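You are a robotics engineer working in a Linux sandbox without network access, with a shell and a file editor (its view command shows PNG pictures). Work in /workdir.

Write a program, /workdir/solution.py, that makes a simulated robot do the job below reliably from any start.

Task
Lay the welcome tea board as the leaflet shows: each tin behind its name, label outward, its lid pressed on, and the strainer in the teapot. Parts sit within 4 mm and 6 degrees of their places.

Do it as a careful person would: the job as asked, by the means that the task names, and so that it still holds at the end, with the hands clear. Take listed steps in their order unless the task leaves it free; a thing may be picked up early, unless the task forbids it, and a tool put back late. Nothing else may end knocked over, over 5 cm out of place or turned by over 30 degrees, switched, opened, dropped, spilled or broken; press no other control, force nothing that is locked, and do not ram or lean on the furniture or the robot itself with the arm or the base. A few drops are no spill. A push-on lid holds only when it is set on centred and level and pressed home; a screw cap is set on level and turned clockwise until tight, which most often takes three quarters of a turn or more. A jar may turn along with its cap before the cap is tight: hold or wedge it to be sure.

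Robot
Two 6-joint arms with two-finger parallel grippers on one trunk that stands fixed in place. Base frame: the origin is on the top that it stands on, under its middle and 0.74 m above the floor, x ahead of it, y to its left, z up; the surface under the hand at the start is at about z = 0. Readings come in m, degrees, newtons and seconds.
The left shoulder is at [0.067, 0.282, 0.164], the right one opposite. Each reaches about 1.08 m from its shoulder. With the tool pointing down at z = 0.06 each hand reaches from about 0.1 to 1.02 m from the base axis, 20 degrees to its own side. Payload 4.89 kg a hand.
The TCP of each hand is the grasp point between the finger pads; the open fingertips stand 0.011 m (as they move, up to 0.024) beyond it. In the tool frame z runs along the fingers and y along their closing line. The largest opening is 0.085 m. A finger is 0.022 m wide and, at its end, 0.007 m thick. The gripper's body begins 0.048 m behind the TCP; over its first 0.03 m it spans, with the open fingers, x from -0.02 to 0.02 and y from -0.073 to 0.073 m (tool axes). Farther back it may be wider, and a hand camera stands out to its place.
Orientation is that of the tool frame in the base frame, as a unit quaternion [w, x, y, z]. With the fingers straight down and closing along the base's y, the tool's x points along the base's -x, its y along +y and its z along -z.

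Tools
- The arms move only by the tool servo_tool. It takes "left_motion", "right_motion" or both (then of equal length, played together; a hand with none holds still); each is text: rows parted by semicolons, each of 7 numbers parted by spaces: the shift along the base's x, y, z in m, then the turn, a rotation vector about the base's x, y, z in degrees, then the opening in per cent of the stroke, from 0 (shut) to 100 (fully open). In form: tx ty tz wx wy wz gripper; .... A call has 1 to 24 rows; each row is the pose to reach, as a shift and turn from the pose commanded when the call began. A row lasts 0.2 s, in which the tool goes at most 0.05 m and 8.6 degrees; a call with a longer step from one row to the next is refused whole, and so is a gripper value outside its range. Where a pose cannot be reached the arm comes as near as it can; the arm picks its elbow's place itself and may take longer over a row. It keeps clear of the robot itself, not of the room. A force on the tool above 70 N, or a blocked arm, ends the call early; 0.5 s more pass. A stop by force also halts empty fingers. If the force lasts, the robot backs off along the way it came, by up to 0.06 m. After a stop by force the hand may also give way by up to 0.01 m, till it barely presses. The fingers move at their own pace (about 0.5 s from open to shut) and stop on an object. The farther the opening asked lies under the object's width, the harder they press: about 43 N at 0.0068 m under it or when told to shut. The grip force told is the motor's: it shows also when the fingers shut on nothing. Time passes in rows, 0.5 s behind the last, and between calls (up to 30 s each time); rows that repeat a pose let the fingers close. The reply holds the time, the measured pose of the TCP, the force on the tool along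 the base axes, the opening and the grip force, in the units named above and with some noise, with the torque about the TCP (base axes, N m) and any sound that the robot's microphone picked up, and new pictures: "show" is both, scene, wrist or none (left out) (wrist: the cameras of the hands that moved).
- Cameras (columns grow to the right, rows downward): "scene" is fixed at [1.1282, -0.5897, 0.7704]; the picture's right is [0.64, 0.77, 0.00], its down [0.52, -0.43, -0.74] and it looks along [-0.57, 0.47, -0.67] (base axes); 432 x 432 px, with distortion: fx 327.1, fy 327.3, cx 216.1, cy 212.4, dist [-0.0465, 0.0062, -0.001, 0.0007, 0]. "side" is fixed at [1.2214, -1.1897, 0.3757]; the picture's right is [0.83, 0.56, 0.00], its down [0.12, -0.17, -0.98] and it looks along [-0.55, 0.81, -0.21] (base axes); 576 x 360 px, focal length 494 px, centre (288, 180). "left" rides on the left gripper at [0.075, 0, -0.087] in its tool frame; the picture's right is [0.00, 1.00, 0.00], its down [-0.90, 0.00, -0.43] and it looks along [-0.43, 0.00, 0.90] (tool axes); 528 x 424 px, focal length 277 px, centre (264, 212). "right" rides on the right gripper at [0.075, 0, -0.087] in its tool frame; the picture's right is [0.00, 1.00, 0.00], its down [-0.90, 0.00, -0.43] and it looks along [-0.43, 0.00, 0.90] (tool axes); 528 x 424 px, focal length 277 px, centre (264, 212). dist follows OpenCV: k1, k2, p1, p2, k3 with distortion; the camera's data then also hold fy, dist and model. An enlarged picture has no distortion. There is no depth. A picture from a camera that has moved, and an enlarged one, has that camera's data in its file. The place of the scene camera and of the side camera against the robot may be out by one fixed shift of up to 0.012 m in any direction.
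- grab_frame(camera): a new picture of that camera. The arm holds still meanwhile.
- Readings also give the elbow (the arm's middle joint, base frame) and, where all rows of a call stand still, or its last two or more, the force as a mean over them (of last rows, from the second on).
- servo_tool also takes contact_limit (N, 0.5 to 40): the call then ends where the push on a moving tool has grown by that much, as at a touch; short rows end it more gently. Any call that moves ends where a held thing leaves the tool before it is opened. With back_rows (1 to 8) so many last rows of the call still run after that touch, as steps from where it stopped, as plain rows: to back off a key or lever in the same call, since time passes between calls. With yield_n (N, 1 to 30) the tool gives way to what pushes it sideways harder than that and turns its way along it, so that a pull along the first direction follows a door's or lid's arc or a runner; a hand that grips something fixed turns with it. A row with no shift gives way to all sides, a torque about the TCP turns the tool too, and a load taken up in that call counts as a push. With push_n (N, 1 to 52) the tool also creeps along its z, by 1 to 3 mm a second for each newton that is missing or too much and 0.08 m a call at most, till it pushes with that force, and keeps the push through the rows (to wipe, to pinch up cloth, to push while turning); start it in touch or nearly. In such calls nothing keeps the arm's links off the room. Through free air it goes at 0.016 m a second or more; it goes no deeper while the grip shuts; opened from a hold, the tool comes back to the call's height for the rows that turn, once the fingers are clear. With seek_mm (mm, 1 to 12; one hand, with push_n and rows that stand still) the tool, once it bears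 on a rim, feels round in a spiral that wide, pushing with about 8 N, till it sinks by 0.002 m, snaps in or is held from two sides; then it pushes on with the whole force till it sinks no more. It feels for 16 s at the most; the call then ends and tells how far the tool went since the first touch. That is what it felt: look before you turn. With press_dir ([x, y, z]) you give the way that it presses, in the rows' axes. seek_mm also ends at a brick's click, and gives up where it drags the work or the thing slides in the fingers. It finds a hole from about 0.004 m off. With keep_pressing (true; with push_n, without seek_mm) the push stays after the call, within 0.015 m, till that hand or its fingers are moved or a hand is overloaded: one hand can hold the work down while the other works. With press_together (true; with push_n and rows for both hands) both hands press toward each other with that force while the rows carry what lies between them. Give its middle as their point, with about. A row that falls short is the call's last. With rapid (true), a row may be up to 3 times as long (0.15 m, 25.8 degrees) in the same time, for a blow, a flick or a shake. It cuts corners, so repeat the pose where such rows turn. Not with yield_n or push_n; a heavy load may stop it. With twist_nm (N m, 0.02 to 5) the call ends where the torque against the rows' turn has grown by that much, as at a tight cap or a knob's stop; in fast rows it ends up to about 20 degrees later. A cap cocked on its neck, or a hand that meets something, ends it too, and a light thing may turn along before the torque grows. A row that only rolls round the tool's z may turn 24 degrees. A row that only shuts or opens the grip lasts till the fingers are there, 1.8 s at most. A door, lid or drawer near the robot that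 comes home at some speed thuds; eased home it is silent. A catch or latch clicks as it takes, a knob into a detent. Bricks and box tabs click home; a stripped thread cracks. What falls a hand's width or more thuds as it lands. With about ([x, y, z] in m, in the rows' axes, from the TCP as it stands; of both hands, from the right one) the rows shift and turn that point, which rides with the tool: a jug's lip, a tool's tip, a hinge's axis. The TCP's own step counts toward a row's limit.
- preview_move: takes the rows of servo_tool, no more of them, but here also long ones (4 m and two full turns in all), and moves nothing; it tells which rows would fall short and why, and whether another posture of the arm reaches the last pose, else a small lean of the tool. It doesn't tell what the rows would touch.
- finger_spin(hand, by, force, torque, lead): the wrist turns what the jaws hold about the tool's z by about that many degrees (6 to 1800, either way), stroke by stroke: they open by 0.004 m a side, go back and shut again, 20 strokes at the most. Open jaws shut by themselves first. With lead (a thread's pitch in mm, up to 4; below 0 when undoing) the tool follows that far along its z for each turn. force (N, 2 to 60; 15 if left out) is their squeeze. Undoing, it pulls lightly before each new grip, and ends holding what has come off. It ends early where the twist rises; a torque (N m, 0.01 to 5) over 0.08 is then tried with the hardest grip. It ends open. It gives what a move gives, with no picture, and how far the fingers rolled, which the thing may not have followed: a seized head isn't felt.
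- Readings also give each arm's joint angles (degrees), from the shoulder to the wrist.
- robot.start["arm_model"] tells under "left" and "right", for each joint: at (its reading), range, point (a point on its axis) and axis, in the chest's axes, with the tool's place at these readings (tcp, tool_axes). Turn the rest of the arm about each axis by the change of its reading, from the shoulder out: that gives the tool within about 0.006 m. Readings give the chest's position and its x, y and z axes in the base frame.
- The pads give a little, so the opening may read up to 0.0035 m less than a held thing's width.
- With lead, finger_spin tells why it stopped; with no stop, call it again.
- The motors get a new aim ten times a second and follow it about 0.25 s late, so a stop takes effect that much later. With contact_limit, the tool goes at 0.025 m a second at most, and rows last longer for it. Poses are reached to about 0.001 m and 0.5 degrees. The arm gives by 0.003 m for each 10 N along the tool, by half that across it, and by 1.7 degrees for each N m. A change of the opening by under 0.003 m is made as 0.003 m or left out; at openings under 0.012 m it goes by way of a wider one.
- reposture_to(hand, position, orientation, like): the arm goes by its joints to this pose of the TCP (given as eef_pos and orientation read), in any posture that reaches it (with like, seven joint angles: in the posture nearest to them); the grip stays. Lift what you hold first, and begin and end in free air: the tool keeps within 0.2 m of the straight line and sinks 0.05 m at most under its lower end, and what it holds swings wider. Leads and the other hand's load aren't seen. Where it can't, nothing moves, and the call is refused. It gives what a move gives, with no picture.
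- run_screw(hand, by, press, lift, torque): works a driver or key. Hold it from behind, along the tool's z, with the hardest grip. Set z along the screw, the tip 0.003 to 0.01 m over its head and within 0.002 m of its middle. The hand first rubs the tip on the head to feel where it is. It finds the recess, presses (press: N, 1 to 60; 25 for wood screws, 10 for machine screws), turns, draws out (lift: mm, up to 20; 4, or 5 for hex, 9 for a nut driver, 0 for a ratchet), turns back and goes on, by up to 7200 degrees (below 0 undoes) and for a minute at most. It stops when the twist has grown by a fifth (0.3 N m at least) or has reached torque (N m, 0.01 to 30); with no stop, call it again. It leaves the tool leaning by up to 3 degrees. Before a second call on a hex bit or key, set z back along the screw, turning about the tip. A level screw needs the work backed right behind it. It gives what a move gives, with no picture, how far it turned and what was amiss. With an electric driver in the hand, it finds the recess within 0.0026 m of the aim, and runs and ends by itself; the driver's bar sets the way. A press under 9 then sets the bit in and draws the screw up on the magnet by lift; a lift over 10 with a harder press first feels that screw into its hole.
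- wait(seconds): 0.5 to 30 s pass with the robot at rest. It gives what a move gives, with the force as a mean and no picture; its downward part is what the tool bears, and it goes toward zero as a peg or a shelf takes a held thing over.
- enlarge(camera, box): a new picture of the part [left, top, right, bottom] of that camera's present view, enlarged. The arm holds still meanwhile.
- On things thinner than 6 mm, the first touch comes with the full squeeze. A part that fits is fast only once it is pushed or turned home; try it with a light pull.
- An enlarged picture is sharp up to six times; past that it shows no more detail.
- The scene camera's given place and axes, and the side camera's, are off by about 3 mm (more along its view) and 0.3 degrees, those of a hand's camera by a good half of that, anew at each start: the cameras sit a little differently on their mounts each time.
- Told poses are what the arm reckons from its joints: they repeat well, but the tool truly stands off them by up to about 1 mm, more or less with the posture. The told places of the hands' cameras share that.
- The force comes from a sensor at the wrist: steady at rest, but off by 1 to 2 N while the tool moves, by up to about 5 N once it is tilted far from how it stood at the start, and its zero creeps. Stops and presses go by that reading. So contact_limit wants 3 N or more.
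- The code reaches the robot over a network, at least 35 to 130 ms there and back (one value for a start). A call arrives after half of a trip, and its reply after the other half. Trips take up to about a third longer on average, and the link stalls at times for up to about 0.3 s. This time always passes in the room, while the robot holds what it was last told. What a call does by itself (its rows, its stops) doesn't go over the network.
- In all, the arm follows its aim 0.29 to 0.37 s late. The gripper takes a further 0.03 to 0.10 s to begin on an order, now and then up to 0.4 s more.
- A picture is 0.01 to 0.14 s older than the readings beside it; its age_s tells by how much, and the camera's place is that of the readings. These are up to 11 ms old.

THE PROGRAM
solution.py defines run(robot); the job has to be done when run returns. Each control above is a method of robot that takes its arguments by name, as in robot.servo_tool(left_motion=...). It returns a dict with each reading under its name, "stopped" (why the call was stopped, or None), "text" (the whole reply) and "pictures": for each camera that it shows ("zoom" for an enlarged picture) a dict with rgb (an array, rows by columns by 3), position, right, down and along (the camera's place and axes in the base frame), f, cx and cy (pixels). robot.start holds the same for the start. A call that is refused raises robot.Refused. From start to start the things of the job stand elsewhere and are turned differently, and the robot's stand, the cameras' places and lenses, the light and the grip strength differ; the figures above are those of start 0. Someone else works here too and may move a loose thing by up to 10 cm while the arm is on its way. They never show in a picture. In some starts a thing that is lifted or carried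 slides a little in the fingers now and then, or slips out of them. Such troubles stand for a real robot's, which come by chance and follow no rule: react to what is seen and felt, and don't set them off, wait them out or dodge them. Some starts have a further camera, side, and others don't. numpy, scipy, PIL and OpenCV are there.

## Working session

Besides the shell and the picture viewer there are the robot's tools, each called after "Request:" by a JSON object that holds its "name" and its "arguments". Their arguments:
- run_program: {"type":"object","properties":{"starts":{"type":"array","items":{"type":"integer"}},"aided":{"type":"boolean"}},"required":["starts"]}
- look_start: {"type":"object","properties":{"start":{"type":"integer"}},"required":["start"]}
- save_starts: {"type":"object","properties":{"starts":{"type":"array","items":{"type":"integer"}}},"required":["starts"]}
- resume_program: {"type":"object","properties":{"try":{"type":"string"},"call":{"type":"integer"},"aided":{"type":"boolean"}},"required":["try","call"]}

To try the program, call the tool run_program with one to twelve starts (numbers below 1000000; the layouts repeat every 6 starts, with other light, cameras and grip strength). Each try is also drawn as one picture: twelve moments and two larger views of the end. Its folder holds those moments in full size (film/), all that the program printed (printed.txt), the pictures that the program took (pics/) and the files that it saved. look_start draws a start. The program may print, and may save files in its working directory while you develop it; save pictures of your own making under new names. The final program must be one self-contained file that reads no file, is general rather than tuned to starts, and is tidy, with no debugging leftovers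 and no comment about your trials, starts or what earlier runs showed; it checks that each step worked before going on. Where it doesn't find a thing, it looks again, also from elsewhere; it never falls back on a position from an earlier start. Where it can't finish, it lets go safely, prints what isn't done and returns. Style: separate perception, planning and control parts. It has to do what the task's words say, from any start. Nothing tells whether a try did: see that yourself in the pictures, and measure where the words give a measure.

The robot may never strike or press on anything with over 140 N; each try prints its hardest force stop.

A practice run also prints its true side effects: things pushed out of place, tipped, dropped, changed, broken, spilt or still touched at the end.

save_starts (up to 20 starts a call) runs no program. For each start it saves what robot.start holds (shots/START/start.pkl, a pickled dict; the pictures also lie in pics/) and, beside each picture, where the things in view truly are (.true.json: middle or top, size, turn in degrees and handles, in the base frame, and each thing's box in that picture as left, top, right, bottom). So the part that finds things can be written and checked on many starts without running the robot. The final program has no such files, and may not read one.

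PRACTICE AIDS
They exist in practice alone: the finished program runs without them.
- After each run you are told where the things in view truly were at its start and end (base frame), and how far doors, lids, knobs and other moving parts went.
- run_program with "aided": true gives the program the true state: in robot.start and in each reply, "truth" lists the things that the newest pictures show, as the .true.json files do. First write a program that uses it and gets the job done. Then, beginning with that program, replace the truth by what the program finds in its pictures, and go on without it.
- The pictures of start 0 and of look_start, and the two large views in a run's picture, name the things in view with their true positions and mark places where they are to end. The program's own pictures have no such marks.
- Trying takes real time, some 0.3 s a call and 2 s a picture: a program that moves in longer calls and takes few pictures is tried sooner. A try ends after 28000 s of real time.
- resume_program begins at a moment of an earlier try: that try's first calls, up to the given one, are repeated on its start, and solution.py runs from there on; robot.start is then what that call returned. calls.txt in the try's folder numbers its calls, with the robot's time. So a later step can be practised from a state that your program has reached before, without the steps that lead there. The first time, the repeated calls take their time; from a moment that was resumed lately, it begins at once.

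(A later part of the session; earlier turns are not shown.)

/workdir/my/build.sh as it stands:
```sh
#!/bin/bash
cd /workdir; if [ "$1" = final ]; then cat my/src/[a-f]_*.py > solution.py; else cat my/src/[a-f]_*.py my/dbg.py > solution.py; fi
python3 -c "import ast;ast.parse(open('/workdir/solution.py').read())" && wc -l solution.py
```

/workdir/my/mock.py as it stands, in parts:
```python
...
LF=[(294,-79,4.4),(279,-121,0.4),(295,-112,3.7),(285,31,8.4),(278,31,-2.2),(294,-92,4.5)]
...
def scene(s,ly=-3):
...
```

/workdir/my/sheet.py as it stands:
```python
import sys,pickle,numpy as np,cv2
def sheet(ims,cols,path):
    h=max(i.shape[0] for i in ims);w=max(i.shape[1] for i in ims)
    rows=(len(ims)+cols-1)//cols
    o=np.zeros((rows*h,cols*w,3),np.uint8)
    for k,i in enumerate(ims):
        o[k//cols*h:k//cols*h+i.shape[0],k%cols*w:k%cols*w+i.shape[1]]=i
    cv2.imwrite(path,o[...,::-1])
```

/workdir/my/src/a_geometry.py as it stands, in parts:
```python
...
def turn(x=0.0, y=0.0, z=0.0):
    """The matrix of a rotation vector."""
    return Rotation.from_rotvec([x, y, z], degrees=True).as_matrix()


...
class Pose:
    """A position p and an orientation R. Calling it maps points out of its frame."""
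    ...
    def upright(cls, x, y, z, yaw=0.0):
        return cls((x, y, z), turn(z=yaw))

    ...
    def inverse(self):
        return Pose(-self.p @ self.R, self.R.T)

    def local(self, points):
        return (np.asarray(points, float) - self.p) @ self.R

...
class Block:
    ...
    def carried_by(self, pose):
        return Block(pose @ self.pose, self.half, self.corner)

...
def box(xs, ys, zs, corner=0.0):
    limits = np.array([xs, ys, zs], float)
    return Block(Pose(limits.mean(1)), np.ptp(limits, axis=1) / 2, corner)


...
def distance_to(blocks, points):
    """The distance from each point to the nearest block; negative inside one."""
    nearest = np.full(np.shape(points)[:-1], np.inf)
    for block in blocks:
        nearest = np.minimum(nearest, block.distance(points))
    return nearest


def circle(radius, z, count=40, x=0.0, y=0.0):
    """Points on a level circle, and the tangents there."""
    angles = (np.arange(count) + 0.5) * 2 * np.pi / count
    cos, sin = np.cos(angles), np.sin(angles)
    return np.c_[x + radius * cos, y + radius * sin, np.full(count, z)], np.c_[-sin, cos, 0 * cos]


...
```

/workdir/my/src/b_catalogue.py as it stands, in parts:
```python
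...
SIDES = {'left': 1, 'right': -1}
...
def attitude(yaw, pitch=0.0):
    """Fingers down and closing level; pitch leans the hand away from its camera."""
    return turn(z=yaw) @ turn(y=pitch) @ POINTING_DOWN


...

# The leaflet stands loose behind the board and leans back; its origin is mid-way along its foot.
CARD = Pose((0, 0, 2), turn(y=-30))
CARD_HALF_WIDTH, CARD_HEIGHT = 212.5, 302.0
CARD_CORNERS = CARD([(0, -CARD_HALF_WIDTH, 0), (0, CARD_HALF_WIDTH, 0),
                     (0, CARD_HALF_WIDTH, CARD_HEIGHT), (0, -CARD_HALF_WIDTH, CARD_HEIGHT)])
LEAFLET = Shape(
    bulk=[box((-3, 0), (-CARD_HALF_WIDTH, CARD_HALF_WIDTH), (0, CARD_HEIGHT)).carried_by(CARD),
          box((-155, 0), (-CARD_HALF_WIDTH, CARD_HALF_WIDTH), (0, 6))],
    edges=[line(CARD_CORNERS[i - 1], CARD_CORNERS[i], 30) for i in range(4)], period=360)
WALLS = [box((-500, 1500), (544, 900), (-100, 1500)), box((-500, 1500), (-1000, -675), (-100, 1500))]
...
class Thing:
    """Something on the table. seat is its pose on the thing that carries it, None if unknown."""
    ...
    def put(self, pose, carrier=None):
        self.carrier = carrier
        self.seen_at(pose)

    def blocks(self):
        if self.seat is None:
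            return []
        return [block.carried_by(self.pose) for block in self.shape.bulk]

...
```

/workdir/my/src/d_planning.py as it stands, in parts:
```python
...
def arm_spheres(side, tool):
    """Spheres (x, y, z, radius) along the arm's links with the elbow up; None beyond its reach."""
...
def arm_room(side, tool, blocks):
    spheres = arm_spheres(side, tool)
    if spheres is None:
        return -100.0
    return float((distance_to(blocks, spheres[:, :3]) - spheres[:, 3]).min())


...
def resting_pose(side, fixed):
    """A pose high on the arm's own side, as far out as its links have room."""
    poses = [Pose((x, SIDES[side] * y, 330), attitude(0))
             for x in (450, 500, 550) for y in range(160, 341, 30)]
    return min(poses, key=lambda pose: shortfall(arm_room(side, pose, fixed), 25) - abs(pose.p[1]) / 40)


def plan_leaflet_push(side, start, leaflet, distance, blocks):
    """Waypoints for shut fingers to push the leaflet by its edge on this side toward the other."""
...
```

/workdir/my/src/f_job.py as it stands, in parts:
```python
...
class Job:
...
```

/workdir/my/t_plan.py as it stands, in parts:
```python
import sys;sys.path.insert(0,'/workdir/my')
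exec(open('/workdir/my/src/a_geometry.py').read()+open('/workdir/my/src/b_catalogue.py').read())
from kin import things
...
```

View /workdir/runs/016_start19/film/11_727s.png

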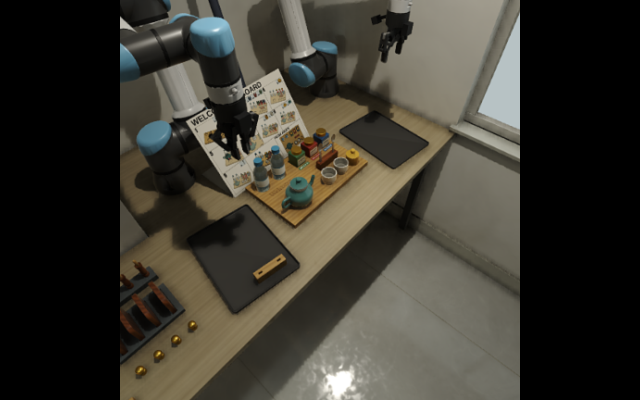

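```bash
cd /workdir/my; cat > x2.py <<'E'
from lib import *
L=Thing(LEAFLET,Pose.upright(284.8,-117.8,0,3.9)).blocks()
G=Thing(LEAFLET,Pose.upright(274.3,0,0,1.7)@Pose((0,-123,0))).blocks()
q=resting_pose('right',WALLS+Thing(LEAFLET,Pose.upright(274.3,0,0,1.7)).blocks()+G);print(q.p,arm_room('right',q,G),arm_room('right',q,L))
S=arm_spheres('right',q);d=distance_to(L,S[:,:3])-S[:,3];print(S[d.argmin()])
H=Thing(LEAFLET,Pose.upright(277.3,-123.1,0,.2)).blocks()
print('start',arm_room('right',Pose((538,-157,286),attitude(0)),H))
for x in (380,420,450,500,550):
  print(x,[(y,round(arm_room('right',Pose((x,-y,330),attitude(0)),H)),round(arm_room('right',Pose((x,-y,330),attitude(0)),WALLS))) for y in range(100,341,40)])
E
python3 x2.py; python3 - <<'E'
import pickle
s=pickle.load(open('/workdir/shots/1/start.pkl','rb'))
print({k:v for k,v in s.items() if k not in('pictures','arm_model','text')})
E
```

```text
[ 450. -340.  330.] 22.65290689007628 34.78364643648588
[  58.93 -280.47  236.1    52.  ]
start 38.068368793023126
380 [(100, 70, 193), (140, 67, 187), (180, 63, 187), (220, 58, 195), (260, 51, 209), (300, 39, 193), (340, 21, 167)]
420 [(100, 69, 209), (140, 66, 202), (180, 62, 200), (220, 56, 204), (260, 47, 213), (300, 35, 192), (340, 23, 165)]
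450 [(100, 68, 219), (140, 65, 211), (180, 59, 208), (220, 51, 210), (260, 41, 216), (300, 30, 192), (340, 18, 164)]
500 [(100, 56, 230), (140, 51, 225), (180, 46, 220), (220, 39, 218), (260, 30, 219), (300, 21, 191), (340, 10, 162)]
550 [(100, 41, 231), (140, 38, 232), (180, 32, 230), (220, 26, 225), (260, 18, 222), (300, 10, 191), (340, 0, 160)]
{'stopped': None, 'time': 0.0, 'left_eef_pos': [0.5083, 0.238, 0.2505], 'left_orientation': [0.0, 0.001, 1.0, -0.001], 'left_ft_force': [0.0, 0.0, 0.0], 'left_wrist_torque': [0.0, 0.0, 0.0], 'left_finger_gap': 0.0851, 'left_gripper_force': 0.0, 'left_joint angles': [6.0, -2.1, 0.0, 106.3, 104.2, 89.9, 5.9], 'left_elbow': [0.0439, 0.415, 0.5889], 'right_eef_pos': [0.5369, -0.1659, 0.292], 'right_orientation': [0.0, 0.0, 1.0, 0.0], 'right_ft_force': [0.0, 0.0, 0.0], 'right_wrist_torque': [0.0, 0.0, 0.0], 'right_finger_gap': 0.0851, 'right_gripper_force': 0.1, 'right_joint angles': [13.7, 4.8, 0.0, 93.1, 97.9, 90.0, 13.7], 'right_elbow': [0.0921, -0.405, 0.588], 'chest position': [0.0001, 0.0001, 0.164], 'chest axes': [[1.0, -0.0004, 0.0], [0.0004, 1.0, 0.0], [0.0, 0.0, 1.0]]}
```

```bash
cd /workdir; ls shots shots/*/pics | head -80; python3 - <<'E'
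import cv2,glob,numpy as np
fs=sorted(glob.glob('/workdir/shots/*/pics/000_side.png'))[:6];print(fs)
ims=[cv2.resize((255*(cv2.imread(f)[60:300,60:380]/255.)**.55).astype('u1'),None,fx=2,fy=2,interpolation=cv2.INTER_CUBIC) for f in fs[:4]]
cv2.imwrite('/workdir/my/z.png',np.vstack([np.hstack(ims[:2]),np.hstack(ims[2:4])]))
E
```

```text
shots:
0
1
10
11
2
3
4
5
6
7
8
9

shots/0/pics:
000_left.json
000_left.png
000_left.true.json
000_right.json
000_right.png
000_right.true.json
000_scene.json
000_scene.png
000_scene.true.json
000_side.json
000_side.png
000_side.true.json

shots/1/pics:
000_left.json
000_left.png
000_left.true.json
000_right.json
000_right.png
000_right.true.json
000_scene.json
000_scene.png
000_scene.true.json
000_side.json
000_side.png
000_side.true.json

shots/10/pics:
000_left.json
000_left.png
000_left.true.json
000_right.json
000_right.png
000_right.true.json
000_scene.json
000_scene.png
000_scene.true.json
000_side.json
000_side.png
000_side.true.json

shots/11/pics:
000_left.json
000_left.png
000_left.true.json
000_right.json
000_right.png
000_right.true.json
000_scene.json
000_scene.png
000_scene.true.json
000_side.json
000_side.png
000_side.true.json

shots/2/pics:
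000_left.json
000_left.png
000_left.true.json
000_right.json
000_right.png
000_right.true.json
000_scene.json
000_scene.png
000_scene.true.json
['/workdir/shots/0/pics/000_side.png', '/workdir/shots/1/pics/000_side.png', '/workdir/shots/10/pics/000_side.png', '/workdir/shots/11/pics/000_side.png', '/workdir/shots/2/pics/000_side.png', '/workdir/shots/3/pics/000_side.png']
```

View /workdir/my/z.png

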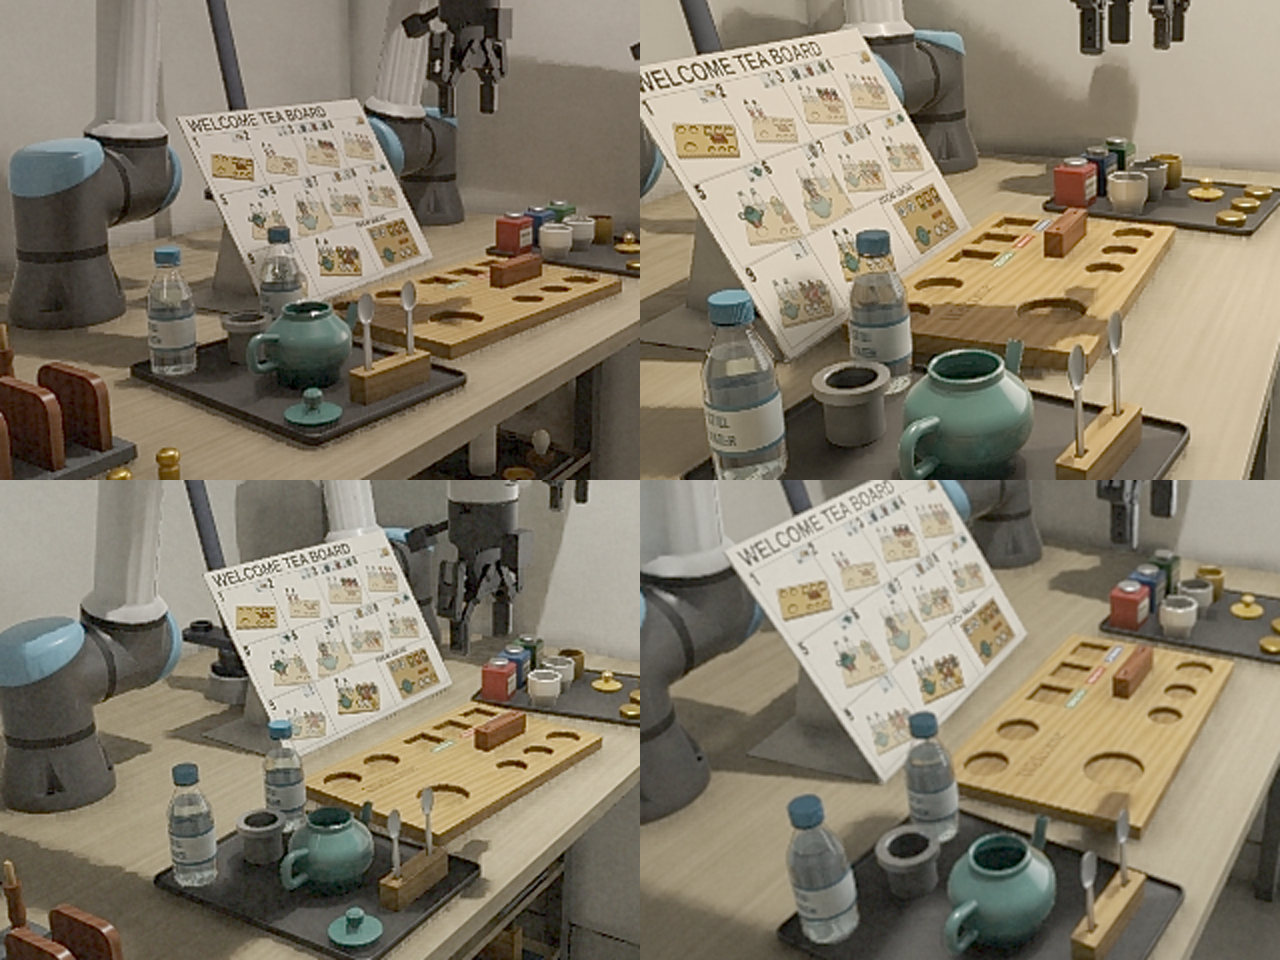

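```bash
cd /workdir/my; ls ../runs/016_start19/pics | head -8; cat > x2.py <<'E'
from lib import *
p=json.load(open('/workdir/runs/016_start19/pics/000_scene.json'));print(p)
im=cv2.imread('/workdir/runs/016_start19/film/11_727s.png')[:,120:520];im=cv2.resize((255*(im/255.)**.6).astype('u1'),(1296,1296),interpolation=cv2.INTER_CUBIC)
C=Pose(np.array(p['position'])*1e3,np.array([p['right'],p['down'],p['along']]).T)
def pr(P):
    q=C.local(P);x=q[...,:2]/q[...,2:];r2=(x**2).sum(-1,keepdims=True);k=p.get('dist',[0,0])
    return (x*(1+k[0]*r2+k[1]*r2**2)*p['f']+[p['cx'],p['cy']])*3,q[...,2]
S=arm_spheres('right',Pose((450,-340,330),attitude(0)))
u,z=pr(S[:,:3])
for a,zz,r in zip(u,z,S[:,3]): cv2.circle(im,tuple(int(v) for v in a),int(3*p['f']*r/zz),(0,255,0),1)
u,_=pr(Pose.upright(284.8,-117.8,0,3.9)(CARD_CORNERS));cv2.polylines(im,[u.astype(int)],True,(0,0,255),1)
cv2.imwrite('z.png',im[:800,:900])
E
python3 x2.py
```

```text
000_left.json
000_left.png
000_right.json
000_right.png
000_scene.json
000_scene.png
000_side.json
000_side.png
{'position': [1.0143, -0.6468, 0.849], 'right': [0.7376, 0.6752, 0.0], 'down': [0.51, -0.5571, -0.6554], 'along': [-0.4426, 0.4835, -0.7553], 'f': 340.2, 'cx': 216.1, 'cy': 212.4, 'fy': 340.4, 'dist': [-0.0465, 0.0062, -0.001, 0.0007, 0], 'model': 'radial', 'age_s': 0.084}
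```

View /workdir/my/z.png

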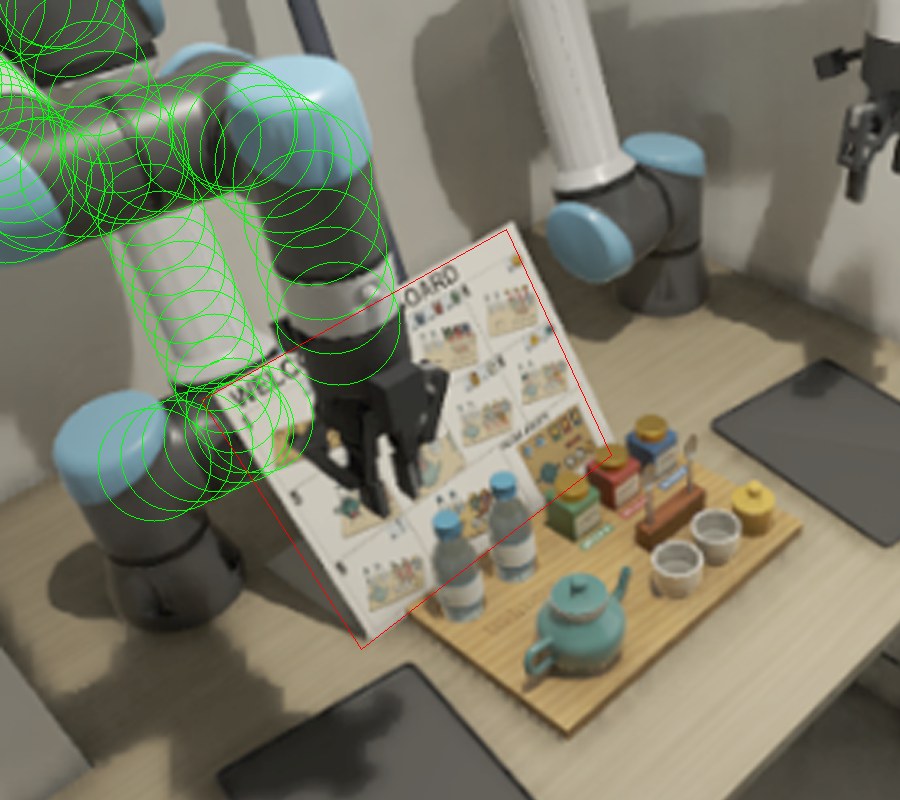

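```bash
cd /workdir/my; cat > x2.py <<'E'
from lib import *
from mock import LF
ims=[]
for s in (11,1):
    p=json.load(open(f'/workdir/shots/{s}/pics/000_side.json'))
    im=cv2.imread(f'/workdir/shots/{s}/pics/000_side.png');k=6
    C=Pose(np.array(p['position'])*1e3,np.array([p['right'],p['down'],p['along']]).T)
    pr=lambda P:(lambda q:(q[...,:2]/q[...,2:]*p['f']+[p['cx'],p['cy']])*k)(C.local(P))
    im=cv2.resize((255*(im/255.)**.5).astype('u1'),None,fx=k,fy=k,interpolation=cv2.INTER_CUBIC)
    L=Pose.upright(LF[s%6][0],LF[s%6][1],0,LF[s%6][2])
    cv2.polylines(im,[pr(L(CARD_CORNERS)).astype(int)],True,(0,0,255),1)
    for x in (-200,-150,-100,-50): cv2.polylines(im,[pr(L([(x,-212,2),(x,0,2)])).astype(int)],0,(0,255,0),1)
    for y in (-212,-150,-100): cv2.polylines(im,[pr(L([(0,y,2),(-200,y,2)])).astype(int)],0,(255,0,0),1)
    cv2.polylines(im,[pr(L([(-150,-150,2),(-150,-150,260)])).astype(int)],0,(255,0,255),1)
    c=pr(L((-80,-212,100))).astype(int);ims.append(im[max(c[1]-420,0):max(c[1]-420,0)+800,max(c[0]-320,0):max(c[0]-320,0)+640])
cv2.imwrite('z.png',np.hstack(ims))
E
python3 x2.py
```

```text
(no output)
```

View /workdir/my/z.png

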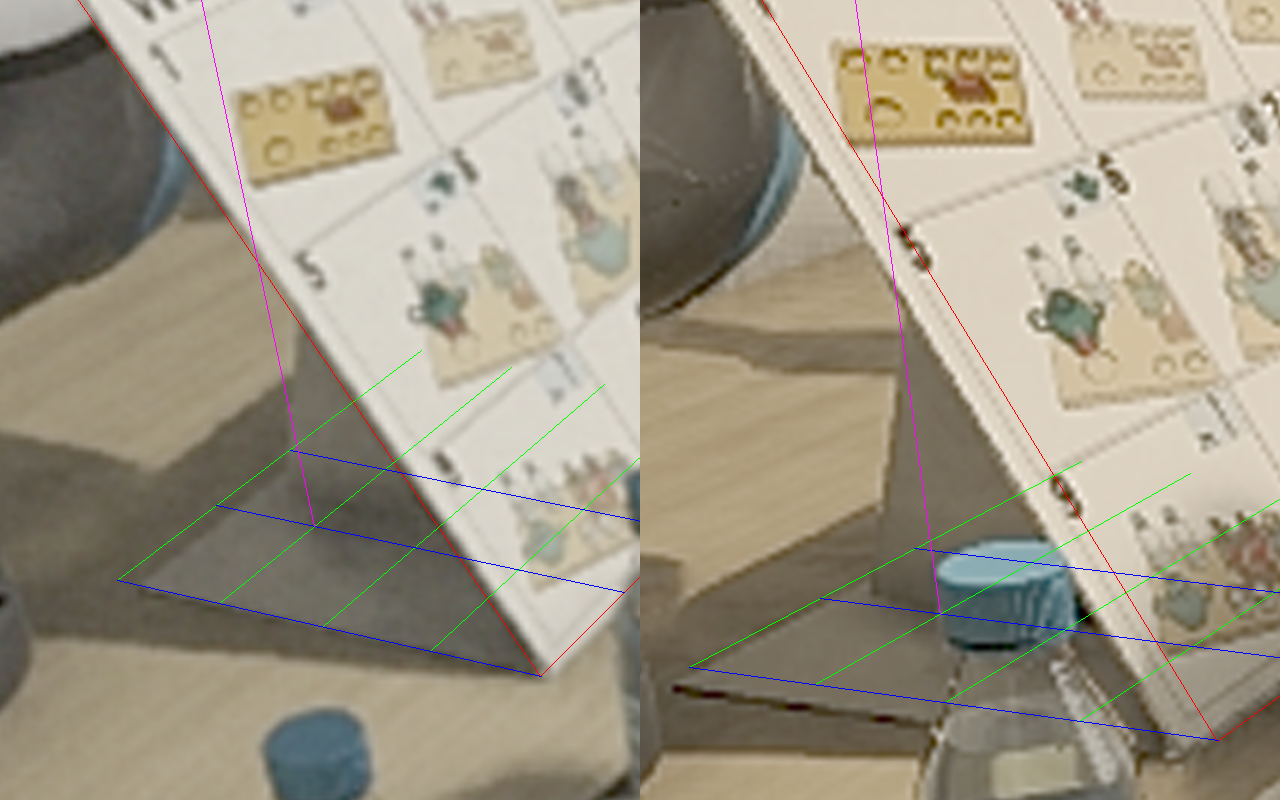

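```bash
cd /workdir/my; python3 - <<'E'
import re
f='src/b_catalogue.py';s=open(f).read()
s=s.replace("""          box((-155, 0), (-CARD_HALF_WIDTH, CARD_HALF_WIDTH), (0, 6))],""","""          box((-2, 2), (-130, 130), (0, 227)).carried_by(Pose((-187, 0, 0), turn(y=15))),
          box((-188, 0), (-CARD_HALF_WIDTH, CARD_HALF_WIDTH), (0, 6))],""")
s=s.replace("# The leaflet stands loose behind the board and leans back; its origin is mid-way along its foot.","# The leaflet stands loose behind the board and leans on a prop; its origin is under its front edge.")
open(f,'w').write(s)
E
cat > x2.py <<'E'
from lib import *
from mock import *
L=Thing(LEAFLET,Pose.upright(284.8,-117.8,0,3.9)).blocks()
print('contact',arm_room('right',Pose((450,-340,330),attitude(0)),L))
for s in range(6):
    x,y,a=LF[s];home=Pose.upright(x,y,0,a);mid=home@Pose((0,(-3-y)/home.R[1,1],0))
    for A,B,bl in ((home,mid,Job.UNSEEN),(mid,home,None)):
        shift=(A.inverse()@B).p[1];side,other=sorted(SIDES,key=lambda s:SIDES[s]*shift)
        if bl is None:
            S=scene(s)
            for p in S.parts: p.put(p.goal,p.support)
            bl=S.blocks(S.leaflet)
        both=Thing(LEAFLET,A).blocks()+Thing(LEAFLET,B).blocks()
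        q=resting_pose(other,WALLS+both);start=Pose((470,SIDES[side]*140,350),attitude(0,20))
        try: wi,pu,wo=plan_leaflet_push(side,start,A,abs(shift),WALLS+bl)
        except Trouble as e: print(s,e);continue
        print(s,side,round(shift),'park',q.p,round(arm_room(other,q,both)),'push',[round(arm_room(side,p,Thing(LEAFLET,l).blocks())) for p,l in ((start,A),(wi[0],A),(wi[1],A),(pu,B),(wo[0],B),(wo[1],B),(start,B))],'yaw',round(pu.yaw),'tilt',round(180-pu.tilt))
E
python3 x2.py
```

```text
contact 4.66075292250639
0 right 76 park [450. 340. 330.] 43 push [65, 35, 32, 93, 89, 83, 74] yaw 4 tilt 35
0 left -76 park [ 450. -340.  330.] 26 push [66, 63, 72, 103, 106, 140, 131] yaw 4 tilt 45
1 right 118 park [450. 340. 330.] 41 push [37, 30, 17, 83, 80, 71, 58] yaw 0 tilt 52
1 left -118 park [ 450. -250.  330.] 27 push [61, 60, 69, 103, 106, 171, 158] yaw 0 tilt 45
2 right 109 park [450. 340. 330.] 43 push [62, 32, 22, 93, 93, 93, 72] yaw 4 tilt 36
2 left -109 park [ 450. -310.  330.] 26 push [66, 64, 73, 103, 106, 171, 160] yaw 4 tilt 45
3 left -34 park [ 450. -340.  330.] 68 push [39, 29, 32, 74, 68, 62, 68] yaw 8 tilt 45
3 right 34 park [450. 310. 330.] 26 push [87, 78, 87, 103, 106, 96, 98] yaw 8 tilt 45
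4 left -34 park [ 450. -340.  330.] 34 push [49, 38, 46, 75, 72, 62, 63] yaw -2 tilt 45
4 right 34 park [450. 340. 330.] 32 push [55, 53, 62, 99, 95, 85, 81] yaw -2 tilt 45
5 right 89 park [450. 340. 330.] 42 push [65, 26, 21, 92, 88, 82, 73] yaw 4 tilt 35
5 left -89 park [ 550. -340.  330.] 25 push [65, 63, 71, 103, 106, 153, 143] yaw 4 tilt 45
```

```bash
cd /workdir/my; sed -i 's/shortfall(arm_room(side, pose, fixed), 25) - abs(pose.p\[1\]) \/ 40/shortfall(arm_room(side, pose, fixed), 40) - abs(pose.p[1]) \/ 60/' src/d_planning.py; python3 x2.py | cut -c1-50; ./build.sh
```

```text
contact 4.66075292250639
0 right 76 park [450. 310. 330.] 51 push [65, 35, 
0 left -76 park [ 550. -310.  330.] 38 push [66, 6
1 right 118 park [450. 310. 330.] 49 push [37, 30,
1 left -118 park [ 450. -220.  330.] 38 push [61, 
2 right 109 park [450. 310. 330.] 52 push [62, 32,
2 left -109 park [ 450. -280.  330.] 38 push [66, 
3 left -34 park [ 450. -340.  330.] 68 push [39, 2
3 right 34 park [450. 280. 330.] 35 push [87, 78, 
4 left -34 park [ 500. -340.  330.] 35 push [49, 3
4 right 34 park [450. 310. 330.] 41 push [55, 53, 
5 right 89 park [450. 310. 330.] 50 push [65, 26, 
5 left -89 park [ 450. -280.  330.] 43 push [65, 6
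1674 solution.py
```

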